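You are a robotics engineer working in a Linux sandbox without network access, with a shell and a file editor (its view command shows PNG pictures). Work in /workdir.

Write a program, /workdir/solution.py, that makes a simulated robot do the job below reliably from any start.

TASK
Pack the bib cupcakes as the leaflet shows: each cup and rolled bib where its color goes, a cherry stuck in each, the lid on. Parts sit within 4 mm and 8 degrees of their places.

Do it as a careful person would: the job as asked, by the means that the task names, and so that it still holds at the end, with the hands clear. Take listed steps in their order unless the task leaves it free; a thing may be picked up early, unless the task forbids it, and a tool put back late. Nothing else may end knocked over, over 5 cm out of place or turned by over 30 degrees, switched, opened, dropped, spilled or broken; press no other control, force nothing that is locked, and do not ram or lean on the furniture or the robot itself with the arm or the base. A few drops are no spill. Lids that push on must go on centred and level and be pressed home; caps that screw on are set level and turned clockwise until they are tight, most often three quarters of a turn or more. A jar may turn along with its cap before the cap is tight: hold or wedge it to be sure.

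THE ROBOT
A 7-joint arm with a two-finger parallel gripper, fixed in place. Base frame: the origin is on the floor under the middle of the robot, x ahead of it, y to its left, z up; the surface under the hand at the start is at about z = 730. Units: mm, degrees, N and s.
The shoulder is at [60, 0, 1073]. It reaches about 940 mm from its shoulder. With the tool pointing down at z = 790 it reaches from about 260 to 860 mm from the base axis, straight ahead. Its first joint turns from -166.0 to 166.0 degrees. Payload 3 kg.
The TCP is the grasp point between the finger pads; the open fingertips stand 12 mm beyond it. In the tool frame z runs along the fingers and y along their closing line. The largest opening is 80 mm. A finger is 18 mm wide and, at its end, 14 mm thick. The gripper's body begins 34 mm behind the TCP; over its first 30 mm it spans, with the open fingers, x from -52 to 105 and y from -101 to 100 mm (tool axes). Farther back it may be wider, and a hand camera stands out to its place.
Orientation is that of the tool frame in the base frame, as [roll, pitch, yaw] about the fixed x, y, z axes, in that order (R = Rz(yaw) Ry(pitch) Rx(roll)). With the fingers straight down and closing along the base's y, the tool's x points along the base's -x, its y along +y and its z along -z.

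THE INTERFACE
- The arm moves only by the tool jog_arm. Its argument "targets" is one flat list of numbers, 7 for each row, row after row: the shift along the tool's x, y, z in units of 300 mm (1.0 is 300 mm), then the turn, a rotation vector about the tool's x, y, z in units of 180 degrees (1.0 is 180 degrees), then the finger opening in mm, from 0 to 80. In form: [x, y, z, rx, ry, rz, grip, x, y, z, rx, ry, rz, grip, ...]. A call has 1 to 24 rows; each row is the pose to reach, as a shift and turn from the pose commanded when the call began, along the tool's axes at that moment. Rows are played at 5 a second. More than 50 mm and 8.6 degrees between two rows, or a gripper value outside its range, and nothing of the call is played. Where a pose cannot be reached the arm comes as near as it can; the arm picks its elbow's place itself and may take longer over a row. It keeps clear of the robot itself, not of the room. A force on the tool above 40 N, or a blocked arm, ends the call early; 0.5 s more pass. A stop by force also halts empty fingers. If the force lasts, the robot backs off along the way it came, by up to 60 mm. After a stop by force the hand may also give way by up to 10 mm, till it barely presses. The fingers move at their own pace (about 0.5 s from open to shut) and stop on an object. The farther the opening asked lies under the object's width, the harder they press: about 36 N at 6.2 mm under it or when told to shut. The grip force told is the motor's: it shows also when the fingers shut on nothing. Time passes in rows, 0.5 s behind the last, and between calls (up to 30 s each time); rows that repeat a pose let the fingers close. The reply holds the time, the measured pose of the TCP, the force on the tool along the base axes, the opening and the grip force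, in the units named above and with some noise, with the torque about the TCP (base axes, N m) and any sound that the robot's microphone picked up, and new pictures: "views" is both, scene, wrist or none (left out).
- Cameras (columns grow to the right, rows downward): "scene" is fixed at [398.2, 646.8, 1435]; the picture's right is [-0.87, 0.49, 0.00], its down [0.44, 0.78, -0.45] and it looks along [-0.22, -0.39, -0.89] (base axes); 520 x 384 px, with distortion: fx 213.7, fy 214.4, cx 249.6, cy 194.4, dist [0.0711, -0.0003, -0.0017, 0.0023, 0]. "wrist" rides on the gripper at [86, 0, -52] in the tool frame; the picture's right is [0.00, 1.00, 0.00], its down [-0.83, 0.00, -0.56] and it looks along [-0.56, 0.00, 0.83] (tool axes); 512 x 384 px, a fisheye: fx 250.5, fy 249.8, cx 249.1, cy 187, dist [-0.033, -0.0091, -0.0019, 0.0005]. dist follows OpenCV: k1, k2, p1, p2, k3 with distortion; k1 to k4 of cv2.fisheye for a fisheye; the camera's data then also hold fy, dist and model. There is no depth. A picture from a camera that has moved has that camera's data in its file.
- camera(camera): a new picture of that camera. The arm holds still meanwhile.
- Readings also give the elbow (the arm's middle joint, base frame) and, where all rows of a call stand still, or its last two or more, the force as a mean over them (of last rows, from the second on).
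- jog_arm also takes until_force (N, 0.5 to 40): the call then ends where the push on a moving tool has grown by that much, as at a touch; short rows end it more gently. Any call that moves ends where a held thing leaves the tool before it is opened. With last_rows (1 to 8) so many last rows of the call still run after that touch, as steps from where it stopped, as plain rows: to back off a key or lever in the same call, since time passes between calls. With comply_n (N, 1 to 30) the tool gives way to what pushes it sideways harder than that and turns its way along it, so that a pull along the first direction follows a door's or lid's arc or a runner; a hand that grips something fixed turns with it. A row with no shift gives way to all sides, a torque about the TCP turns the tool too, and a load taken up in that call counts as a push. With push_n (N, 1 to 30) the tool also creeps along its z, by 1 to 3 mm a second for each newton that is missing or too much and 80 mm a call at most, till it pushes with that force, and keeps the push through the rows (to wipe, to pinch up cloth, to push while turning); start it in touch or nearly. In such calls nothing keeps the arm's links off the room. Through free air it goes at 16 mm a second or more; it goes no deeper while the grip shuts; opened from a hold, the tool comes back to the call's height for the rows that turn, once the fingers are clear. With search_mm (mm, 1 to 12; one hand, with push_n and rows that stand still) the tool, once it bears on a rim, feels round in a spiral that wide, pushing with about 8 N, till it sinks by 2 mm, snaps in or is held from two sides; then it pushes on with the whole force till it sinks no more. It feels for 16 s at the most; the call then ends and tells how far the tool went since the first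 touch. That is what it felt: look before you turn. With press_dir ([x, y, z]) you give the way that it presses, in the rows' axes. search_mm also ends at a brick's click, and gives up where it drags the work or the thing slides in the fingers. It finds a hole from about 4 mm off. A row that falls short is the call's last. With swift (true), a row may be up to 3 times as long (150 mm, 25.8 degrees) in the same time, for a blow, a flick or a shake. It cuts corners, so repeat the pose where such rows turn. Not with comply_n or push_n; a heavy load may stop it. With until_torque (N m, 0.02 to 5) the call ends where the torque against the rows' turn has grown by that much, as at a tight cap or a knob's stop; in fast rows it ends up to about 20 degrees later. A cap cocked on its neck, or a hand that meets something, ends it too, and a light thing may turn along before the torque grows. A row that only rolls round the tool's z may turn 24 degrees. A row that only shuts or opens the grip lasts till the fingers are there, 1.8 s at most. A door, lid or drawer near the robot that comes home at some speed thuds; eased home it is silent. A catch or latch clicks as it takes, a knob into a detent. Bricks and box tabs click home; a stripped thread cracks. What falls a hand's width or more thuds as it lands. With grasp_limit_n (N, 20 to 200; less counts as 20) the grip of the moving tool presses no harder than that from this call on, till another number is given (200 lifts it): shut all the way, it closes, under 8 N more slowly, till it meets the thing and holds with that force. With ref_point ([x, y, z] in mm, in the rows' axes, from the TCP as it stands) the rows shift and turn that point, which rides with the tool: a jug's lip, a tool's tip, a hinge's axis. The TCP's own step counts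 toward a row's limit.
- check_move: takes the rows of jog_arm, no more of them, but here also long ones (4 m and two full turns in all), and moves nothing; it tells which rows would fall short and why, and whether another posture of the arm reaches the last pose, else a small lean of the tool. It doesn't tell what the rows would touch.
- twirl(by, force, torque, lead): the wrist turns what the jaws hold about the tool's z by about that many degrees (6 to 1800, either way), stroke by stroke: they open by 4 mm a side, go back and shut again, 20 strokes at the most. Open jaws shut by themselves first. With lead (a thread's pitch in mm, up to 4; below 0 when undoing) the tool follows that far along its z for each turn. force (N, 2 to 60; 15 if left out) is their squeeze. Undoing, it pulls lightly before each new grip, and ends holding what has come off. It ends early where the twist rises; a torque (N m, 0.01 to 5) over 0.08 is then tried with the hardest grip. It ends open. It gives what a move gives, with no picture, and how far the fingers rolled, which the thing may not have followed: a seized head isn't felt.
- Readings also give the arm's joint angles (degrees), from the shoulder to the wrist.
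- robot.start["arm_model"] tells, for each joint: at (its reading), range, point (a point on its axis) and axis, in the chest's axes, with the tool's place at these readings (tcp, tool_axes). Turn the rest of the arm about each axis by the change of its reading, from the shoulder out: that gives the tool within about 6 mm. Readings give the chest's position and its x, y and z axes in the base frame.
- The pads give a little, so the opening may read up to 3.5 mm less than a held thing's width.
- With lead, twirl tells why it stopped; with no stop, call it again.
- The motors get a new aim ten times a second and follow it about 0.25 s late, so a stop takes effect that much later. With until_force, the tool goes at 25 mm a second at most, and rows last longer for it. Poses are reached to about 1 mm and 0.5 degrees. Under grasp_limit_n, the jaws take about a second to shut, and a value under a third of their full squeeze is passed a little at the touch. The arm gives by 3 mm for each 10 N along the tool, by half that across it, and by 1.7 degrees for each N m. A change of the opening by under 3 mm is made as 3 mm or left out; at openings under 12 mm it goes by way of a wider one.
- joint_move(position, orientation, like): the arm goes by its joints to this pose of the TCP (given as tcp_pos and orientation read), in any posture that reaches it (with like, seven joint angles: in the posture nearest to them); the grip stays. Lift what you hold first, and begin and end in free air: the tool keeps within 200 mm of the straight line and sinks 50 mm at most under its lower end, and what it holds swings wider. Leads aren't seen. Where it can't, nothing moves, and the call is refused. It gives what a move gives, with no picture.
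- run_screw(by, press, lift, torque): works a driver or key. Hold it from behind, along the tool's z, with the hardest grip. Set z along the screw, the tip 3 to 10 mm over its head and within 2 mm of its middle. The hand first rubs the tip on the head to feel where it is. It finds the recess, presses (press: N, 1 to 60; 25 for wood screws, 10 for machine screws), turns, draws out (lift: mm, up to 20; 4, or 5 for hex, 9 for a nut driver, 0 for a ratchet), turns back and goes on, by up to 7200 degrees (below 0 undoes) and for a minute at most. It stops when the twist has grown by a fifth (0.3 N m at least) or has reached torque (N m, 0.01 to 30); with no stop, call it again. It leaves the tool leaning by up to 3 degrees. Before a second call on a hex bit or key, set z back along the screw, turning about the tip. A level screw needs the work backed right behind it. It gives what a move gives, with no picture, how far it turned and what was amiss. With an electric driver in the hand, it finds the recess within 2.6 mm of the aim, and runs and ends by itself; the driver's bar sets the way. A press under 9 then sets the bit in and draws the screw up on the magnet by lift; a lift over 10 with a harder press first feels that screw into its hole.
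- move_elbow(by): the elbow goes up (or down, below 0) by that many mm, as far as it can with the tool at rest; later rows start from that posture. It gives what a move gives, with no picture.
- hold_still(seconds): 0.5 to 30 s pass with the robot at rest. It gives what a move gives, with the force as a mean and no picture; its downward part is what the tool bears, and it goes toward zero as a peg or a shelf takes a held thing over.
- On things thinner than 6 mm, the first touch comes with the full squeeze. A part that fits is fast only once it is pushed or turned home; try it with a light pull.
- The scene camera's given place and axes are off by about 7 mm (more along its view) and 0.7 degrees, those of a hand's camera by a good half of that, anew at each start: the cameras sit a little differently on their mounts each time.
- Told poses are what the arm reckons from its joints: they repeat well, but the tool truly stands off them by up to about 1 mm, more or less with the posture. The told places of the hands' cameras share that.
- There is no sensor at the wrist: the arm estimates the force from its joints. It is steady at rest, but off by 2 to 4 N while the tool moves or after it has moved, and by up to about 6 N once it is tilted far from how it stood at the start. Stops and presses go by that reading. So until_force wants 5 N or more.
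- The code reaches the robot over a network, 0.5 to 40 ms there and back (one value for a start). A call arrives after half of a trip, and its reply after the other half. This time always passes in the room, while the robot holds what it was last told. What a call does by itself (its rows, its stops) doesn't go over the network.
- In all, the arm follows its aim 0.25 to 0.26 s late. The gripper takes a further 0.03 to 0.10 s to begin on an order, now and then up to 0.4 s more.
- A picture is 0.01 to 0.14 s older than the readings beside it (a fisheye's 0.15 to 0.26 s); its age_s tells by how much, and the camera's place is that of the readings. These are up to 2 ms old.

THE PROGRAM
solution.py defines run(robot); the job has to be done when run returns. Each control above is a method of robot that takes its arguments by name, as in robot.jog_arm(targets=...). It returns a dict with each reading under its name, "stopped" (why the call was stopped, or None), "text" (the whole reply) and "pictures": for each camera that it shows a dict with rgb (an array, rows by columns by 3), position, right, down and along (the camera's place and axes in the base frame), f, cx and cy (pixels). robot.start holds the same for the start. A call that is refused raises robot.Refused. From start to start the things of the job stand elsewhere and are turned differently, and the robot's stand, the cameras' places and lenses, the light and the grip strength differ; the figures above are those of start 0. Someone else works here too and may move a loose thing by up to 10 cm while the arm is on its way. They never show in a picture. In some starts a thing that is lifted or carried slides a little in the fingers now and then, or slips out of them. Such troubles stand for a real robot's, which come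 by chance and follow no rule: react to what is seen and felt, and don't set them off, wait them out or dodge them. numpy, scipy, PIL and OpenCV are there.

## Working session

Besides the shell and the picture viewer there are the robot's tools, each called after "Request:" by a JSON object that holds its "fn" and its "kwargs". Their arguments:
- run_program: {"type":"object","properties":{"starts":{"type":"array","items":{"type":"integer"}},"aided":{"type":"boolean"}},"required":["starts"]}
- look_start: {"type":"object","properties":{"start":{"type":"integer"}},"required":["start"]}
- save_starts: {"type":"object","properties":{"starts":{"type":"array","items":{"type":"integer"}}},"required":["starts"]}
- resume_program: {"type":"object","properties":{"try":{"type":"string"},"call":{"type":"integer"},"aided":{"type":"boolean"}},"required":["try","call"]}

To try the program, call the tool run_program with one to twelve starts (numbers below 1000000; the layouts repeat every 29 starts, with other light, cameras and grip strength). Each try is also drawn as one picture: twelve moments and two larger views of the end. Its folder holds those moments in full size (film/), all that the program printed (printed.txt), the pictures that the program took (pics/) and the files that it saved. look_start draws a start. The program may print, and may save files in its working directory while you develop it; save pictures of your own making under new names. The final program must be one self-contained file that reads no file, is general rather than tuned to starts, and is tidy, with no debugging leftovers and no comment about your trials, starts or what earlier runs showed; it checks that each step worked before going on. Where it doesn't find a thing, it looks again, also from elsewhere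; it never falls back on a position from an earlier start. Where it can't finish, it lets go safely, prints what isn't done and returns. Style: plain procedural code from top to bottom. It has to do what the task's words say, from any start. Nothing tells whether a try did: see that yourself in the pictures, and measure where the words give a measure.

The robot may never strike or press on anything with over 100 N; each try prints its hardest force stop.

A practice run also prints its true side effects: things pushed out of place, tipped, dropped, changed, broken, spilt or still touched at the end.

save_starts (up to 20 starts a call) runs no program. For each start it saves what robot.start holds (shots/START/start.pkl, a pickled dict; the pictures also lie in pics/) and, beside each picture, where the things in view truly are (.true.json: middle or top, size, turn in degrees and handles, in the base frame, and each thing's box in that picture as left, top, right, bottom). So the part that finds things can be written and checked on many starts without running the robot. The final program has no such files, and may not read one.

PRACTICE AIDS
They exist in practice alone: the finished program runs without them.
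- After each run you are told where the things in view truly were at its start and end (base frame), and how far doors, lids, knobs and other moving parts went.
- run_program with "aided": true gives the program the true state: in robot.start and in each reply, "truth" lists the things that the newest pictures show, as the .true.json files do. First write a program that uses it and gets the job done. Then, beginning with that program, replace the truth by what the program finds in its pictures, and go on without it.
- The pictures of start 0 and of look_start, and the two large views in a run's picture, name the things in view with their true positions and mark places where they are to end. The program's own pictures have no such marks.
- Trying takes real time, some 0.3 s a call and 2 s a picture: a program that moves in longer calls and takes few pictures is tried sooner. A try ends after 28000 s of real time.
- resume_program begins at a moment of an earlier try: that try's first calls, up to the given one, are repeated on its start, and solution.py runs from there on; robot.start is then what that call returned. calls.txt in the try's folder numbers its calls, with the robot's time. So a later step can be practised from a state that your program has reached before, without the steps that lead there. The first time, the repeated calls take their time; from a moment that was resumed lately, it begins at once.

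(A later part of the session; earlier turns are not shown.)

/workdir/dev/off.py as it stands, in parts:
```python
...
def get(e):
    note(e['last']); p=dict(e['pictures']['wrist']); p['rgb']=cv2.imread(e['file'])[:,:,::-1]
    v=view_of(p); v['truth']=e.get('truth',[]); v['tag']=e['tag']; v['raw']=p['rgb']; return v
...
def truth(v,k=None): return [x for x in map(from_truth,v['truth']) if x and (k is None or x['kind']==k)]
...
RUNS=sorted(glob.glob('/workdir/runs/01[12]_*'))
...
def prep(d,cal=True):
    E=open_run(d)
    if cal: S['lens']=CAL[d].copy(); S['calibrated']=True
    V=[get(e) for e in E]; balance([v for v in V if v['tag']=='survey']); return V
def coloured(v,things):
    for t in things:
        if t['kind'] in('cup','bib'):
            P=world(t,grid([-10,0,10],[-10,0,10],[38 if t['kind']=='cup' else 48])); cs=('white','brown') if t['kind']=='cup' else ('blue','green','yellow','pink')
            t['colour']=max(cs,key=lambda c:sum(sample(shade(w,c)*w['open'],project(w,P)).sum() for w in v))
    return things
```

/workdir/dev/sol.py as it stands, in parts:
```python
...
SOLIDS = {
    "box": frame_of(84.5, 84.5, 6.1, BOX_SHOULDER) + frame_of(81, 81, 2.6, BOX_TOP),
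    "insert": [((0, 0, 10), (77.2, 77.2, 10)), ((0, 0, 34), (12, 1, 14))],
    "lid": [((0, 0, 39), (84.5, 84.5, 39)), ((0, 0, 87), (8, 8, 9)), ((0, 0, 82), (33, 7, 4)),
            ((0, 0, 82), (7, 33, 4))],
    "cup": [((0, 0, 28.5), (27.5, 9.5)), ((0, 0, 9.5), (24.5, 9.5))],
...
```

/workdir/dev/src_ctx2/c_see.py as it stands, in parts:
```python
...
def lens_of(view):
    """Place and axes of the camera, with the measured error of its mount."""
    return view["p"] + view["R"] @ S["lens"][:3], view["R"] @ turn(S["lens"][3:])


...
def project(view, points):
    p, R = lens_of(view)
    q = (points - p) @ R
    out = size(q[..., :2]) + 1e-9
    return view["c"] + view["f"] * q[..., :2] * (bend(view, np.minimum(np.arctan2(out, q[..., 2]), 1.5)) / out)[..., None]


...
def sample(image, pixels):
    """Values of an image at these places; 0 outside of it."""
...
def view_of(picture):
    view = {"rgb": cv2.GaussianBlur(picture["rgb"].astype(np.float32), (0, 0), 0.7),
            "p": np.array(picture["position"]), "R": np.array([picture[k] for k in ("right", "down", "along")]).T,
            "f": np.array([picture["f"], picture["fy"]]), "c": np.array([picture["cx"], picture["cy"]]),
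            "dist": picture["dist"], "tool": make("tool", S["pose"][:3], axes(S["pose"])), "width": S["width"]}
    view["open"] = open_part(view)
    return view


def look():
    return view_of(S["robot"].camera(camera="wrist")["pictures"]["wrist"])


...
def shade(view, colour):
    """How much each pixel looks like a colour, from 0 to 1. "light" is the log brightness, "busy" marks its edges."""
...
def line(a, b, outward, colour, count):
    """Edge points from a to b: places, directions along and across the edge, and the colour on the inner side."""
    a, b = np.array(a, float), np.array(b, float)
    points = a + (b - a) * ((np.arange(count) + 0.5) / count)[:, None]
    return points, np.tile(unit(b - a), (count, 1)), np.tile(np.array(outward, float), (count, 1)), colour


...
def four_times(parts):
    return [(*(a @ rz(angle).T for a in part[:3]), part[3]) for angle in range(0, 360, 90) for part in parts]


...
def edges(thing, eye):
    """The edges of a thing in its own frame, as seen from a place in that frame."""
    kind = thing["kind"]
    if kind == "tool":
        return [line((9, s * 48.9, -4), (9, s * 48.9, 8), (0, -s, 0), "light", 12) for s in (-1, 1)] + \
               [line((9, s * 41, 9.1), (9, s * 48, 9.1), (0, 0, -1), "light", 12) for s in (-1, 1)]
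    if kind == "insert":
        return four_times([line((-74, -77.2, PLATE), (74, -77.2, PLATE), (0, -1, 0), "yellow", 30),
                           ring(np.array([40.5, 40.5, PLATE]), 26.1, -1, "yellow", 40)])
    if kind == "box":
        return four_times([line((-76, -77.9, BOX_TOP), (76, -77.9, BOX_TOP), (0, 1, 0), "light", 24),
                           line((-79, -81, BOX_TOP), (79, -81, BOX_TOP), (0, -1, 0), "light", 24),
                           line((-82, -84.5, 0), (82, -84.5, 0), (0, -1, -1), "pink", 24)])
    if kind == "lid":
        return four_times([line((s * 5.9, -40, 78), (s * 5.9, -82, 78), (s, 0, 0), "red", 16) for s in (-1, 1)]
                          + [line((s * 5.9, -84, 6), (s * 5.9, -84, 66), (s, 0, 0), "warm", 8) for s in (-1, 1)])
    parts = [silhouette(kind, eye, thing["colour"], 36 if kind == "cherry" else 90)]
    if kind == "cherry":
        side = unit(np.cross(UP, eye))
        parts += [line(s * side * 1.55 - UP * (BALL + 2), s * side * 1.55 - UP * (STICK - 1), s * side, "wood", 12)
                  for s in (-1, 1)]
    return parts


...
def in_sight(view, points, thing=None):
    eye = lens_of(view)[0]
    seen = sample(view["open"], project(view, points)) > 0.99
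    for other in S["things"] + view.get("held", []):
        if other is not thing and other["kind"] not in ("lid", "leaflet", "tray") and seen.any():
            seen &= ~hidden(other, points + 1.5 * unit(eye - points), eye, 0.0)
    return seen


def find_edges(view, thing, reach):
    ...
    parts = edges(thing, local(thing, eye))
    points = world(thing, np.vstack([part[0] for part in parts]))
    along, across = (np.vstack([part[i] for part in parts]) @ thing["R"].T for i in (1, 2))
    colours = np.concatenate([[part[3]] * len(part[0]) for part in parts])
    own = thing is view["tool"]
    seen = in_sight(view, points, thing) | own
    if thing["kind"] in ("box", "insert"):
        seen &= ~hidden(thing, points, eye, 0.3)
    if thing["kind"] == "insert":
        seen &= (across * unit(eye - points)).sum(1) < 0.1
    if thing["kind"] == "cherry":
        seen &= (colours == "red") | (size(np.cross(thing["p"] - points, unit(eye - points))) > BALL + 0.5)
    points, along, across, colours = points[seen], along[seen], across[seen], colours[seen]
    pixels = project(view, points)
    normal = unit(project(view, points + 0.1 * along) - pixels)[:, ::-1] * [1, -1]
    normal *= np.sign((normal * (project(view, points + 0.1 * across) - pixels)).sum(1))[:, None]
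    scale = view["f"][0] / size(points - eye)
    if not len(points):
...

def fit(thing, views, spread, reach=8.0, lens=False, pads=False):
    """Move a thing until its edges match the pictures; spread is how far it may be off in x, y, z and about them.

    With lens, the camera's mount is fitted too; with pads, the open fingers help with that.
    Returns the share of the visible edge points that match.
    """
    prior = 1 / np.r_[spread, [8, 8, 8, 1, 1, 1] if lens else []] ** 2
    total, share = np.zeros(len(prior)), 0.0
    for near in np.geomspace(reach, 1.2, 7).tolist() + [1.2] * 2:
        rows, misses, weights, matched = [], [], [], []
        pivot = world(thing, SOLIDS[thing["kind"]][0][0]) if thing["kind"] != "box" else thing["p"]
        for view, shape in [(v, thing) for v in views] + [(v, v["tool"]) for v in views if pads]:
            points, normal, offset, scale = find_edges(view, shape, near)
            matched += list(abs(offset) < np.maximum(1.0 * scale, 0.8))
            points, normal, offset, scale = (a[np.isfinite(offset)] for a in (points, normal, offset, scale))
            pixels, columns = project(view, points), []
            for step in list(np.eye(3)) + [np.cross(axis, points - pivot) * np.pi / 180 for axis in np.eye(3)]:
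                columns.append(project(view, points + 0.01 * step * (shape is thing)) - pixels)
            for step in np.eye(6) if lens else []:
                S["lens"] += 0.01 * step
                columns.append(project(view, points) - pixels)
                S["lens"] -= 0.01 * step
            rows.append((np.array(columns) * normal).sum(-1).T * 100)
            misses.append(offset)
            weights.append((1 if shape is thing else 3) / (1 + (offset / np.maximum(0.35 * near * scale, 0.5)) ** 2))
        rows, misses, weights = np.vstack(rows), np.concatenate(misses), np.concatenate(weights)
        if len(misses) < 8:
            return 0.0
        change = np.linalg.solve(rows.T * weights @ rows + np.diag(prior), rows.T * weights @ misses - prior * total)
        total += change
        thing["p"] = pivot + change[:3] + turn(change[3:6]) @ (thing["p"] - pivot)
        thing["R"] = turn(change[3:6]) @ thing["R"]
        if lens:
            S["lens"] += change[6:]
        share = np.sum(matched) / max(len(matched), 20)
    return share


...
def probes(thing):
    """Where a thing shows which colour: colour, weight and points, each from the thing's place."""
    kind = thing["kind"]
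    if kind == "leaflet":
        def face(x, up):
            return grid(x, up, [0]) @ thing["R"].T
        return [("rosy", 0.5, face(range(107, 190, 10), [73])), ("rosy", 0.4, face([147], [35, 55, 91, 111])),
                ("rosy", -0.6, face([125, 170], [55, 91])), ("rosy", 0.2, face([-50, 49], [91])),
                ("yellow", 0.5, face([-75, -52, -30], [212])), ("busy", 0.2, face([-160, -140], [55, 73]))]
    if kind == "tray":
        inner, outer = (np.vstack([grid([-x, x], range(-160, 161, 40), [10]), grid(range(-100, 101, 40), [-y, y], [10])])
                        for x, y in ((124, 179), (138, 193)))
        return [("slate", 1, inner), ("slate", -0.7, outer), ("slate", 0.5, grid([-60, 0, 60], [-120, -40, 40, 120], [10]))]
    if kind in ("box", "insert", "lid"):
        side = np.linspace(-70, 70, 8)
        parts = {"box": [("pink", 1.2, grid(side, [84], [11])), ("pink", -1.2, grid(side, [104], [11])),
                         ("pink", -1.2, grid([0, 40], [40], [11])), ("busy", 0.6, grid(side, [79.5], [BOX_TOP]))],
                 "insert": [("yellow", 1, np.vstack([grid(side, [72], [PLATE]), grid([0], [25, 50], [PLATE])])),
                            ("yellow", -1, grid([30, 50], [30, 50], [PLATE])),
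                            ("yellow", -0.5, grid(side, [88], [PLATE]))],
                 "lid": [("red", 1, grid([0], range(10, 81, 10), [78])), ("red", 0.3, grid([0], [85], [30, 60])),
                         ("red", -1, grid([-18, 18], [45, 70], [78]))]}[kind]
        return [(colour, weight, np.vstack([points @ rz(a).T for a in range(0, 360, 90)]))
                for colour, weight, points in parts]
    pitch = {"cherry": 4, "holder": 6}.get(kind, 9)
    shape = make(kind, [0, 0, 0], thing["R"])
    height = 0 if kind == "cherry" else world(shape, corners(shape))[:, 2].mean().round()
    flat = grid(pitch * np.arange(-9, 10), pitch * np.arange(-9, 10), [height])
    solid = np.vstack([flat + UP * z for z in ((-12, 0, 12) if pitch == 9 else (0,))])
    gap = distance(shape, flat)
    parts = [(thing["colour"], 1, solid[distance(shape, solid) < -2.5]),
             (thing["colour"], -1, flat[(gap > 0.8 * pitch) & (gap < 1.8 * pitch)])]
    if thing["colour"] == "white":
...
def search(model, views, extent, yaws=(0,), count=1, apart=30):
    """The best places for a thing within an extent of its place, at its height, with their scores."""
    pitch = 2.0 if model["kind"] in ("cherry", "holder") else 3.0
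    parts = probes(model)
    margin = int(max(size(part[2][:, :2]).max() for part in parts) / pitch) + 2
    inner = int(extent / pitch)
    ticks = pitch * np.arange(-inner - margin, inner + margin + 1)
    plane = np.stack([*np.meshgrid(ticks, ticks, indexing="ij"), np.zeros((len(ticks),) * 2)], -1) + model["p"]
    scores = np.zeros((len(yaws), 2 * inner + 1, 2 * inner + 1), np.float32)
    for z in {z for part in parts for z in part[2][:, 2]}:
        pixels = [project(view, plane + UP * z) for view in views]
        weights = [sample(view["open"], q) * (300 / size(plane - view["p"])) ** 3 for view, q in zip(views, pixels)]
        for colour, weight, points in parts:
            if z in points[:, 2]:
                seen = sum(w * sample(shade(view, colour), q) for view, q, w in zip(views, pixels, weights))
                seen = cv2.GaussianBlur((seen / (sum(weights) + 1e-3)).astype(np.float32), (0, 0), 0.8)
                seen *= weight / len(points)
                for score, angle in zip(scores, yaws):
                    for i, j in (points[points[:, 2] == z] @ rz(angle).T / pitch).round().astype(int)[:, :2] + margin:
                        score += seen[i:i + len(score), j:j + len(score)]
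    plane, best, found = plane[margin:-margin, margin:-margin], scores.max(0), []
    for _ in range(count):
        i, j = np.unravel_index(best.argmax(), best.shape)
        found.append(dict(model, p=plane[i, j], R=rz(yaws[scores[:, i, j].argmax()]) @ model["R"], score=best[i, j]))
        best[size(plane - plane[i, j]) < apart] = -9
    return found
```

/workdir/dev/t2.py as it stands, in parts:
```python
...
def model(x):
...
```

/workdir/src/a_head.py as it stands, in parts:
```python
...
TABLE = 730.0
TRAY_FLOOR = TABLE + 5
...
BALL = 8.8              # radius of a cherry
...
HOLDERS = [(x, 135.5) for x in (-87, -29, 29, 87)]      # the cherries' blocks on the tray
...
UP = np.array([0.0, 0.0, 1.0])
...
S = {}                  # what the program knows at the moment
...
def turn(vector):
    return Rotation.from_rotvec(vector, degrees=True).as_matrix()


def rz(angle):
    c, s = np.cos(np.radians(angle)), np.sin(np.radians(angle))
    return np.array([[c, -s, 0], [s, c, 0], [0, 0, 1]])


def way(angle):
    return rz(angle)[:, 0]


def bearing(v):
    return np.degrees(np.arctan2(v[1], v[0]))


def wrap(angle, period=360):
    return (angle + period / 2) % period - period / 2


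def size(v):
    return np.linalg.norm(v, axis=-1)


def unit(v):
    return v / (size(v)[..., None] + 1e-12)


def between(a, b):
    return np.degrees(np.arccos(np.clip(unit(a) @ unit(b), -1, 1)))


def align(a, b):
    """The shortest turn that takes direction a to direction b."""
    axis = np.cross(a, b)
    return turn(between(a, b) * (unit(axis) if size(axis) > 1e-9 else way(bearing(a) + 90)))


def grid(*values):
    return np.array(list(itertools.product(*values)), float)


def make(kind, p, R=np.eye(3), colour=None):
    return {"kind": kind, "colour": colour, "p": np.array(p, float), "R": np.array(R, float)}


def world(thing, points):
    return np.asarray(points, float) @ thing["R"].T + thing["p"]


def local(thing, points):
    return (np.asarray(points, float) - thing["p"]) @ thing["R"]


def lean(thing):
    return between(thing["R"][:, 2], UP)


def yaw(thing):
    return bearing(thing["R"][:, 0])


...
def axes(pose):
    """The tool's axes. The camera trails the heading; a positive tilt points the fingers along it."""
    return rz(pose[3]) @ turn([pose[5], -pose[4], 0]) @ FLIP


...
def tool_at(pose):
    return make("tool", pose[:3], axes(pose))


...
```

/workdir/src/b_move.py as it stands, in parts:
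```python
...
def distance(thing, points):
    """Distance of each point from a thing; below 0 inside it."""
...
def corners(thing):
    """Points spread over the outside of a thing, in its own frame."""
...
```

```bash
cd /workdir && python - <<'EOF'
c=open('src/c_see.py').read()
c=c.replace('''"tool": make("tool", S["pose"][:3], axes(S["pose"]))''','''"tool": tool_at(S["pose"])''')
c=c.replace('''def look():
''','''def cover(view, points, grow=3):
    """Leave the part of the picture that these points span out of account."""
    hull = cv2.convexHull(project(view, points).round().astype(np.int32))
    cv2.fillConvexPoly(view["open"], hull, 0)
    cv2.polylines(view["open"], [hull], True, 0, 2 * grow)


def look():
''')
c=c.replace('''    if kind == "lid":
        return four_times([line((s * 5.9''','''    if kind == "tray":
        sides = four_times([line((-9, -11, 0), (9, -11, 0), (0, -1, 0), "wood", 6)])
        return [(points + (x, y, 19), *rest) for x, y in HOLDERS for points, *rest in sides]
    if kind == "lid":
        return four_times([line((s * 5.9''')
c=c.replace('''    for other in S["things"] + view.get("held", []):
        if other is not thing and other["kind"] not in ("lid", "leaflet", "tray") and seen.any():''','''    for other in S["things"]:
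        if other is not thing and other["kind"] not in ("lid", "leaflet") and seen.any():''')
c=c.replace('''    if thing["kind"] == "insert":
        seen &= (across''','''    if thing["kind"] in ("insert", "tray"):
        seen &= (across''')
c=c.replace('''def fit(thing, views, spread, reach=8.0, lens=False, pads=False):
    """Move a thing until its edges match the pictures; spread is how far it may be off in x, y, z and about them.

    With lens, the camera's mount is fitted too; with pads, the open fingers help with that.
    Returns the share of the visible edge points that match.
    """''','''def fit(thing, views, spread, reach=8.0, frame=None, lens=False, pads=False):
    """Move a thing until its edges match the pictures. Returns the share of the visible edge points that match.

    spread is how far it may be off along and about the axes of the frame, by default level ones through its middle.
    With lens, the camera's mount is fitted too; with pads, the open fingers help with that.
    """''')
c=c.replace('''        pivot = world(thing, SOLIDS[thing["kind"]][0][0]) if thing["kind"] != "box" else thing["p"]
''','''        pivot, R = (frame["p"], frame["R"]) if frame else (thing["p"], np.eye(3))
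''')
c=c.replace('''list(np.eye(3)) + [np.cross(axis, points - pivot) * np.pi / 180 for axis in np.eye(3)]''','''list(R.T) + [np.cross(axis, points - pivot) * np.pi / 180 for axis in R.T]''')
c=c.replace('''        thing["p"] = pivot + change[:3] + turn(change[3:6]) @ (thing["p"] - pivot)
        thing["R"] = turn(change[3:6]) @ thing["R"]''','''        thing["p"] = pivot + R @ change[:3] + turn(R @ change[3:6]) @ (thing["p"] - pivot)
        thing["R"] = turn(R @ change[3:6]) @ thing["R"]''')
c=c.replace("by default level ones through its middle","by default level ones through its place")
c=c.replace('''        return [("slate", 1, inner), ("slate", -0.7, outer), ("slate", 0.5, grid([-60, 0, 60], [-120, -40, 40, 120], [10]))]''','''        return [("slate", 1, inner), ("slate", -0.7, outer), ("slate", 0.5, grid([-60, 0, 60], [-120, -40, 40, 100], [10])),
                ("wood", 0.6, np.vstack([grid([x - 5, x + 5], [y - 5, y + 5], [15]) for x, y in HOLDERS]))]''')
c=c.replace('''    pitch = {"cherry": 4, "holder": 6}.get(kind, 9)''','''    pitch = 4 if kind == "cherry" else 9''')
c=c.replace('''2.0 if model["kind"] in ("cherry", "holder") else 3.0''','''2.0 if model["kind"] == "cherry" else 3.0''')
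open('src/c_see.py','w').write(c)
EOF
cat > src/d_find.py <<'EOF'

# ---------------------------------------------------------------- reading the pictures

def heart_marks(box, view):
    """For each wall that the picture shows well, by its quarter turns from the front: how clear a heart is on it."""
    marks, eye = {}, lens_of(view)[0]
    for quarter in range(4):
        wall = dict(box, R=box["R"] @ rz(90 * quarter))
        strip = world(wall, grid(range(-70, 71, 2), [-84.5], [8, 11, 14]))
        middle = world(wall, [0, -84.5, 11])
        if size(np.diff(project(view, np.array([middle - UP * 11, middle + UP * 11])), axis=0))[0] > 9 \
                and local(wall, eye)[1] < -110 and in_sight(view, strip, box).mean() > 0.95:
            warm = sample(shade(view, "warm"), project(view, strip)).reshape(-1, 3).mean(1)
            marks[quarter] = np.convolve(warm[30:41], np.ones(4) / 4, "valid").max() - np.median(warm)
    return marks


def legs_mark(insert, views):
    """Above 0 if the insert's folded legs, and so its tab, run along its x axis; below 0 if across."""
    total = weights = 1e-9
    for view, quarter in itertools.product(views, range(4)):
        side = dict(insert, R=insert["R"] @ rz(90 * quarter))
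        points = world(side, grid(range(-50, 51, 5), [-77.2], [8]))
        seen = in_sight(view, points, insert) & (local(side, lens_of(view)[0])[1] < -77)
        high = size(project(view, points + UP * 10) - project(view, points))
        weight = seen * np.maximum(high - 1.2, 0)
        total += (-1) ** quarter * weight @ (2 * sample(shade(view, "yellow"), project(view, points)) - 1)
        weights += weight.sum()
    return total / weights


def showing(thing, views):
    """The share of a cup, bib or cherry that shows its colour where it is thought to be; None if it is out of sight."""
    spread = grid([-1, 0, 1], [-1, 0, 1], [0])
    points = world(thing, {"cup": spread * 12 + UP * 36, "bib": spread * 10 + UP * 48, "cherry": spread * 3}[thing["kind"]])
    values = np.concatenate([sample(shade(view, thing["colour"]), project(view, points))[in_sight(view, points, thing)]
                             for view in views])
    return values.mean() if len(values) > 4 else None


def aim_stick(cherry, views, directions):
    """Turn a cherry so that its stick points in that one of the directions where the pictures show it."""
    def mark(direction):
        points, total = cherry["p"] + np.arange(12, 32)[:, None] * direction, 0
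        for view in views:
            side = 4.5 * unit(np.cross(direction, lens_of(view)[0] - cherry["p"]))
            on, left, right = (sample(shade(view, "wood"), project(view, points + s * side)) for s in (0, 1, -1))
            total += ((on - np.maximum(left, right)) * sample(view["open"], project(view, points))).mean()
        return total / len(views)
    best = max(directions, key=mark)
    cherry["R"] = align(-UP, best)
    return mark(best)


def floor_at(p):
    """Height of the surface that a loose thing at this place rests on."""
    return TRAY_FLOOR if (abs(local(S["tray"], p)[:2]) < [130, 185]).all() else TABLE


def refit(thing, views, reach=8.0):
    """Fit a thing that rests where it is thought to, within what its support allows."""
    spread = {"box": [9, 9, 0.01, 0.01, 0.01, 5], "tray": [5, 5, 0.01, 0.01, 0.01, 3], "insert": [9, 9, 1, 1, 1, 5],
              "lid": [9, 9, 0.2, 0.2, 0.2, 5], "cherry": [5, 5, 0.01, 3, 3, 3]}.get(thing["kind"], [9, 9, 0.01, 0.01, 0.01, 0.01])
    return fit(thing, views, spread, reach)


def find_upright(kind, colour, count, views, middle, extent):
    """The standing cups or bibs of a colour that the pictures show outside the box."""
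    found = []
    for thing in search(make(kind, np.r_[middle[:2], TRAY_FLOOR], colour=colour), views, extent, count=count + 3, apart=40):
        if thing["score"] > 0.4 and min(abs(local(S[key], thing["p"])[:2]).max() for key in ("box", "lid")) > 100:
            thing["p"][2] = floor_at(thing["p"])
            thing["share"] = refit(thing, views, 14)
            if thing["share"] > 0.35 and all(size(thing["p"] - other["p"]) > 40 for other in found):
                found.append(thing)
    return sorted(found, key=lambda thing: -thing["score"] - thing["share"])[:count]


def find_cherries(count, views, middle, extent):
    """The cherries that stand in their blocks or lie about, from pictures that were taken from different places."""
    found, views = [], [dict(view, open=view["open"].copy()) for view in views]
    for x, y in HOLDERS:
        cherry = search(make("cherry", world(S["tray"], [x, y, 39.5]), colour="red"), views, 5)[0]
        if min([1] + [s for s in (showing(cherry, [view]) for view in views) if s is not None]) > 0.5 and cherry["score"] > 0.5:
            found.append(cherry)
    for cherry in found:
        for view in views:
            cover(view, world(cherry, corners(cherry)[:24] * 0.8), 1)
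    lying = search(make("cherry", np.r_[middle[:2], TRAY_FLOOR + BALL - 2], colour="red"), views, extent, count=12, apart=14)
    for cherry in lying:
        if cherry["score"] > 0.4 and all(distance(S[key], cherry["p"]) > 12 for key in ("box", "lid", "leaflet")):
            cherry["p"][2] = floor_at(cherry["p"]) + BALL
            refit(cherry, views, 5)
            cherry["stick"] = aim_stick(cherry, views, [rz(a) @ turn([0, dip, 0])[:, 0] for a in range(0, 360, 5) for dip in (12, -2)])
            cherry["share"] = refit(cherry, views, 2)
            found.append(cherry)
    return found[:count]
EOF
cd dev && cat > q4.py <<'EOF'
from off import *
np.set_printoptions(precision=2)
for d in RUNS:
    V=prep(d); W=[v for v in V if v['tag']=='survey']; TV=[v for v in V if v['tag']=='tray']; out=d[-2:]; T=time.time()
    for k in('box','lid','insert','tray'): S[k]=[t for v in V for t in truth(v,k)][0]
    box=S['box']; S['things']=[S['box'],S['lid'],S['insert']]
    S['leaflet']=make('leaflet',[2000,0,0])
    out+=' heart '+str([{k:round(float(x),2) for k,x in heart_marks(box,v).items()} for v in V if v['tag'] in('box','survey','tray','insert') and heart_marks(box,v)]).replace(' ','')
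    out+=' legs %.2f'%legs_mark(S['insert'],V[:7])
    t0=S['tray']; b=bearing(box['p'])
    f=search(make('tray',box['p']+way(b-90)*200),W,300,range(0,360,4),2,100); tray=f[0]
    out+=' tray %.2f/%.2f'%(f[0]['score'],f[1]['score']); S['things'].append(tray); S['tray']=tray
    e0=(tray['p']-t0['p'])[:2]; q=refit(tray,TV[:1]); out+=' %s %.2f %s %.1f'%(e0.round(),q,(local(t0,tray['p']))[:2].round(1),wrap(yaw(tray)-yaw(t0)))
    print(out,'%.1fs'%(time.time()-T))
EOF
python q4.py
```

```text
29 heart [{3:0.01},{2:0.01},{0:0.33},{1:0.0},{0:0.3,3:0.0}] legs 0.99 tray 1.41/0.84 [1. 1.] 0.82 [-0.3  0.1] 0.6 1.4s
30 heart [{2:0.0},{1:0.01},{3:0.0},{0:0.26},{3:0.0},{3:0.01}] legs 0.67 tray 1.48/0.83 [-5. -2.] 0.77 [ 0.7 -2.2] 0.5 1.3s
31 heart [{2:0.01},{1:0.01},{3:0.0},{0:0.37},{3:0.01},{2:0.01,3:0.01}] legs 0.94 tray 1.49/0.86 [-1.  0.] 0.79 [0.4 0.5] 0.2 1.4s
34 heart [{1:0.01},{2:0.01},{3:-0.0},{0:0.44},{3:0.0},{0:0.05,3:0.0}] legs 0.90 tray 1.35/0.73 [-0. -2.] 0.80 [ 1.5 -0.7] 0.4 1.3s
35 heart [{1:0.0},{2:0.0},{1:0.01},{3:0.0},{0:0.78},{3:0.0},{3:-0.0}] legs 0.89 tray 1.41/0.72 [ 2. -1.] 0.67 [ 0.4 -0.7] -0.2 1.3s
36 heart [{0:0.66},{3:0.0},{1:0.01},{2:0.0},{1:0.01},{1:-0.0}] legs 0.93 tray 1.30/0.74 [ 0. -1.] 0.78 [0.3 0.7] 0.2 1.4s
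38 heart [{2:0.0},{3:0.0},{2:0.01},{0:0.4},{1:0.01},{0:0.18},{0:0.48,3:0.01}] legs 0.58 tray 1.39/0.76 [-1. -0.] 0.75 [-1.2 -1.1] 0.4 1.4s
40 heart [{3:0.0},{0:0.44},{3:0.0},{1:0.0},{2:0.0},{1:0.0},{0:0.04,1:0.0}] legs 0.66 tray 1.42/0.78 [-0. -1.] 0.73 [1.1 0.4] 0.4 1.4s
42 heart [{1:0.0},{0:0.51},{2:0.01},{3:0.01},{1:0.0},{1:0.0,2:-0.0}] legs 0.42 tray 1.31/0.69 [-3.  2.] 0.80 [-0.7 -0.8] 0.1 1.4s
44 heart [{2:0.0},{3:0.0},{0:0.37},{3:-0.0},{0:0.01,3:-0.0}] legs 0.69 tray 1.38/0.83 [-1. -2.] 0.78 [ 0.6 -1.3] -0.4 1.3s
48 heart [{1:0.0},{0:0.61},{2:0.01},{3:0.0},{1:0.01,2:0.01},{1:0.0,2:0.01}] legs 0.95 tray 1.36/0.79 [-5.  4.] 0.77 [ 0.5 -1. ] 0.0 1.3s
51 heart [{1:-0.0},{2:0.0},{3:0.01},{0:0.42},{3:0.0},{3:0.01}] legs 0.97 tray 1.36/0.75 [-3. -4.] 0.81 [-0.4 -2.2] 0.2 1.3s
55 heart [{3:0.01},{2:0.01},{0:0.55},{1:0.0},{0:0.42,3:0.0},{0:0.72}] legs 0.93 tray 1.34/0.74 [-1. -1.] 0.76 [-0.6 -0.6] 0.3 1.4s
```

```bash
cd /workdir/dev && cat > q5.py <<'EOF'
from off import *
for d in RUNS:
    V=prep(d); W=[v for v in V if v['tag']=='survey']; TV=[v for v in V if v['tag']=='tray']; out=d[-2:]; T=time.time()
    for k in('box','lid','insert','tray'): S[k]=[t for v in V for t in truth(v,k)][0]
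    S['things']=[S['box'],S['lid'],S['insert'],S['tray']]; S['leaflet']=make('leaflet',[2000,0,0]); refit(S['tray'],TV)
    tt=[t for t in truth(TV[0]) if t['kind'] in('cup','bib')]; coloured(TV,tt); al=[]
    for k,c,n in(('bib','blue',1),('bib','green',1),('bib','yellow',1),('bib','pink',1),('cup','brown',2),('cup','white',2)):
        f=find_upright(k,c,n+1,TV[:1],S['tray']['p'],260); S['things']+=f[:n]
        e=[min([size((g['p']-t['p'])[:2]) for t in tt if t['kind']==k and t['colour']==c]+[99]) for g in f]
        out+=' |%s %s'%(c[:2],' '.join('%.2f+%.2f:%.0f'%(g['score'],g['share'],x) for g,x in zip(f,e)))
    print(out,'%.1fs'%(time.time()-T))
    tc=[t for t in truth(TV[0],'cherry')]; out='     '
    for g in find_cherries(6,TV,S['tray']['p'],230):
        t=min(tc,key=lambda t:size(t['p']-g['p'])); out+=' | %s %.2f %.2f %.2f e%.0f a%.0f'%('L' if lean(t)>45 else 'S',g['score'],g.get('stick',0),g.get('share',0),size(t['p']-g['p']),between(t['R'][:,2],g['R'][:,2]))
    print(out,len(tc))
EOF
python q5.py
```

```text
29 |bl 0.86+0.62:2 |gr 0.94+1.00:2 |ye 0.94+0.68:2 |pi 0.79+0.63:2 |br 0.93+0.79:1 0.87+0.79:2 |wh 1.11+0.77:1 1.02+0.70:3 0.7s
      | S 0.90 0.00 0.00 e2 a0 | S 0.90 0.00 0.00 e3 a0 | L 0.92 0.64 0.76 e3 a2 | L 0.90 0.61 0.81 e2 a14 4
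30 |bl 0.84+0.64:4 |gr 0.95+1.00:1 |ye 0.93+0.79:2 |pi 0.80+0.71:3 |br 0.91+0.61:2 0.87+0.46:2 |wh 1.23+0.51:1 1.11+0.49:1 0.7s
      | S 0.89 0.00 0.00 e0 a0 | L 0.91 0.87 0.86 e2 a1 | L 0.91 0.63 0.65 e3 a0 | L 0.91 0.58 0.65 e3 a1 4
31 |bl 0.89+0.71:2 |gr 0.95+0.88:1 |ye 0.94+0.72:1 |pi 0.79+0.74:3 |br 0.93+0.77:0 0.88+0.76:2 |wh 1.03+0.69:0 1.08+0.61:2 0.6s
      | L 0.91 0.70 0.82 e1 a2 | L 0.91 0.69 0.82 e2 a3 | L 0.91 0.73 0.84 e1 a3 | L 0.90 0.21 0.64 e2 a15 4
34 |bl 0.77+0.76:3 |gr 0.93+0.73:2 |ye 0.91+0.66:1 |pi 0.68+0.76:4 |br 0.83+0.69:1 0.85+0.62:2 |wh 1.19+0.69:1 1.04+0.69:1 0.7s
      | L 0.90 0.44 0.62 e2 a15 | L 0.75 0.22 0.51 e2 a4 | L 0.45 0.16 0.56 e2 a16 4
35 |bl 0.90+0.44:1 |gr 0.87+0.88:1 |ye 0.94+0.78:1 |pi 0.79+0.73:1 |br 0.89+0.82:1 0.86+0.66:1 |wh 1.02+0.67:3 1.01+0.58:1 0.7s
      | S 0.91 0.00 0.00 e1 a0 | S 0.91 0.00 0.00 e1 a0 | S 0.91 0.00 0.00 e1 a0 | L 0.91 0.74 0.88 e1 a2 4
36 |bl 0.79+0.81:3 |gr 0.94+0.89:1 |ye 0.94+0.67:1 |pi 0.73+0.77:3 |br 0.91+0.81:1 0.87+0.59:1 |wh 1.13+0.57:2 0.82+0.51:1 0.7s
      | L 0.92 0.59 0.77 e1 a2 | L 0.92 0.85 0.72 e1 a14 | L 0.92 0.56 0.63 e0 a0 | L 0.91 0.85 0.82 e1 a2 4
38 |bl 0.77+0.79:5 |gr 0.94+1.00:2 |ye 0.92+0.73:1 |pi 0.79+0.76:3 |br 0.90+0.69:2 0.84+0.63:2 |wh 1.05+0.64:3 0.96+0.51:1 0.6s
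      | S 0.89 0.00 0.00 e3 a0 | S 0.90 0.00 0.00 e5 a0 | S 0.90 0.00 0.00 e4 a0 | L 0.90 0.85 0.76 e1 a3 4
40 |bl 0.77+0.72:3 |gr 0.94+1.00:1 |ye 0.93+0.72:0 |pi 0.86+0.78:2 |br 0.93+0.74:0 0.86+0.56:2 |wh 1.20+0.79:1 1.11+0.66:2 0.7s
      | S 0.91 0.00 0.00 e1 a0 | S 0.91 0.00 0.00 e1 a0 | L 0.90 0.91 0.76 e1 a2 | L 0.52 0.43 0.70 e1 a1 4
42 |bl 0.81+0.77:4 |gr 0.94+0.89:2 |ye 0.93+0.72:1 |pi 0.89+0.90:1 |br 0.88+0.89:2 0.93+0.64:1 |wh 0.86+0.49:2 0.7s
      | S 0.91 0.00 0.00 e1 a0 | S 0.91 0.00 0.00 e3 a0 | L 0.93 0.64 0.84 e2 a1 | L 0.91 0.81 0.95 e1 a3 4
44 |bl 0.91+0.57:2 |gr 0.93+0.90:2 |ye 0.94+0.74:2 |pi 0.80+0.94:3 |br 0.91+0.64:1 0.85+0.68:1 |wh 1.15+0.57:1 0.91+0.58:1 0.7s
      | S 0.89 0.00 0.00 e2 a0 | S 0.89 0.00 0.00 e3 a0 | L 0.90 0.70 0.81 e2 a2 | L 0.85 0.40 0.62 e3 a1 4
48 |bl 0.88+0.71:1 |gr 0.94+0.98:1 |ye 0.85+0.62:3 |pi 0.80+0.67:2 |br 0.86+0.81:1 0.84+0.56:1 |wh 1.11+0.59:1 0.94+0.68:1 0.6s
      | S 0.90 0.00 0.00 e2 a0 | S 0.91 0.00 0.00 e2 a0 | S 0.90 0.00 0.00 e2 a0 | L 0.90 0.34 0.61 e0 a1 4
51 |bl 0.79+0.74:5 |gr 0.94+0.98:2 |ye 0.93+0.69:3 |pi 0.78+0.64:4 |br 0.94+0.79:2 0.89+0.79:2 |wh 1.21+0.66:1 0.86+0.52:1 0.7s
      | S 0.88 0.00 0.00 e3 a0 | S 0.90 0.00 0.00 e3 a0 | S 0.90 0.00 0.00 e2 a0 | L 0.91 0.63 0.64 e2 a4 4
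55 |bl 0.76+0.70:3 |gr 0.92+0.66:1 |ye 0.94+0.73:1 |pi 0.76+0.86:3 |br 0.93+0.77:2 0.86+0.41:1 |wh 1.21+0.90:1 1.04+0.80:1 0.7s
      | S 0.91 0.00 0.00 e2 a0 | S 0.92 0.00 0.00 e2 a0 | S 0.91 0.00 0.00 e3 a0 | L 0.91 0.91 0.91 e1 a1 4
```

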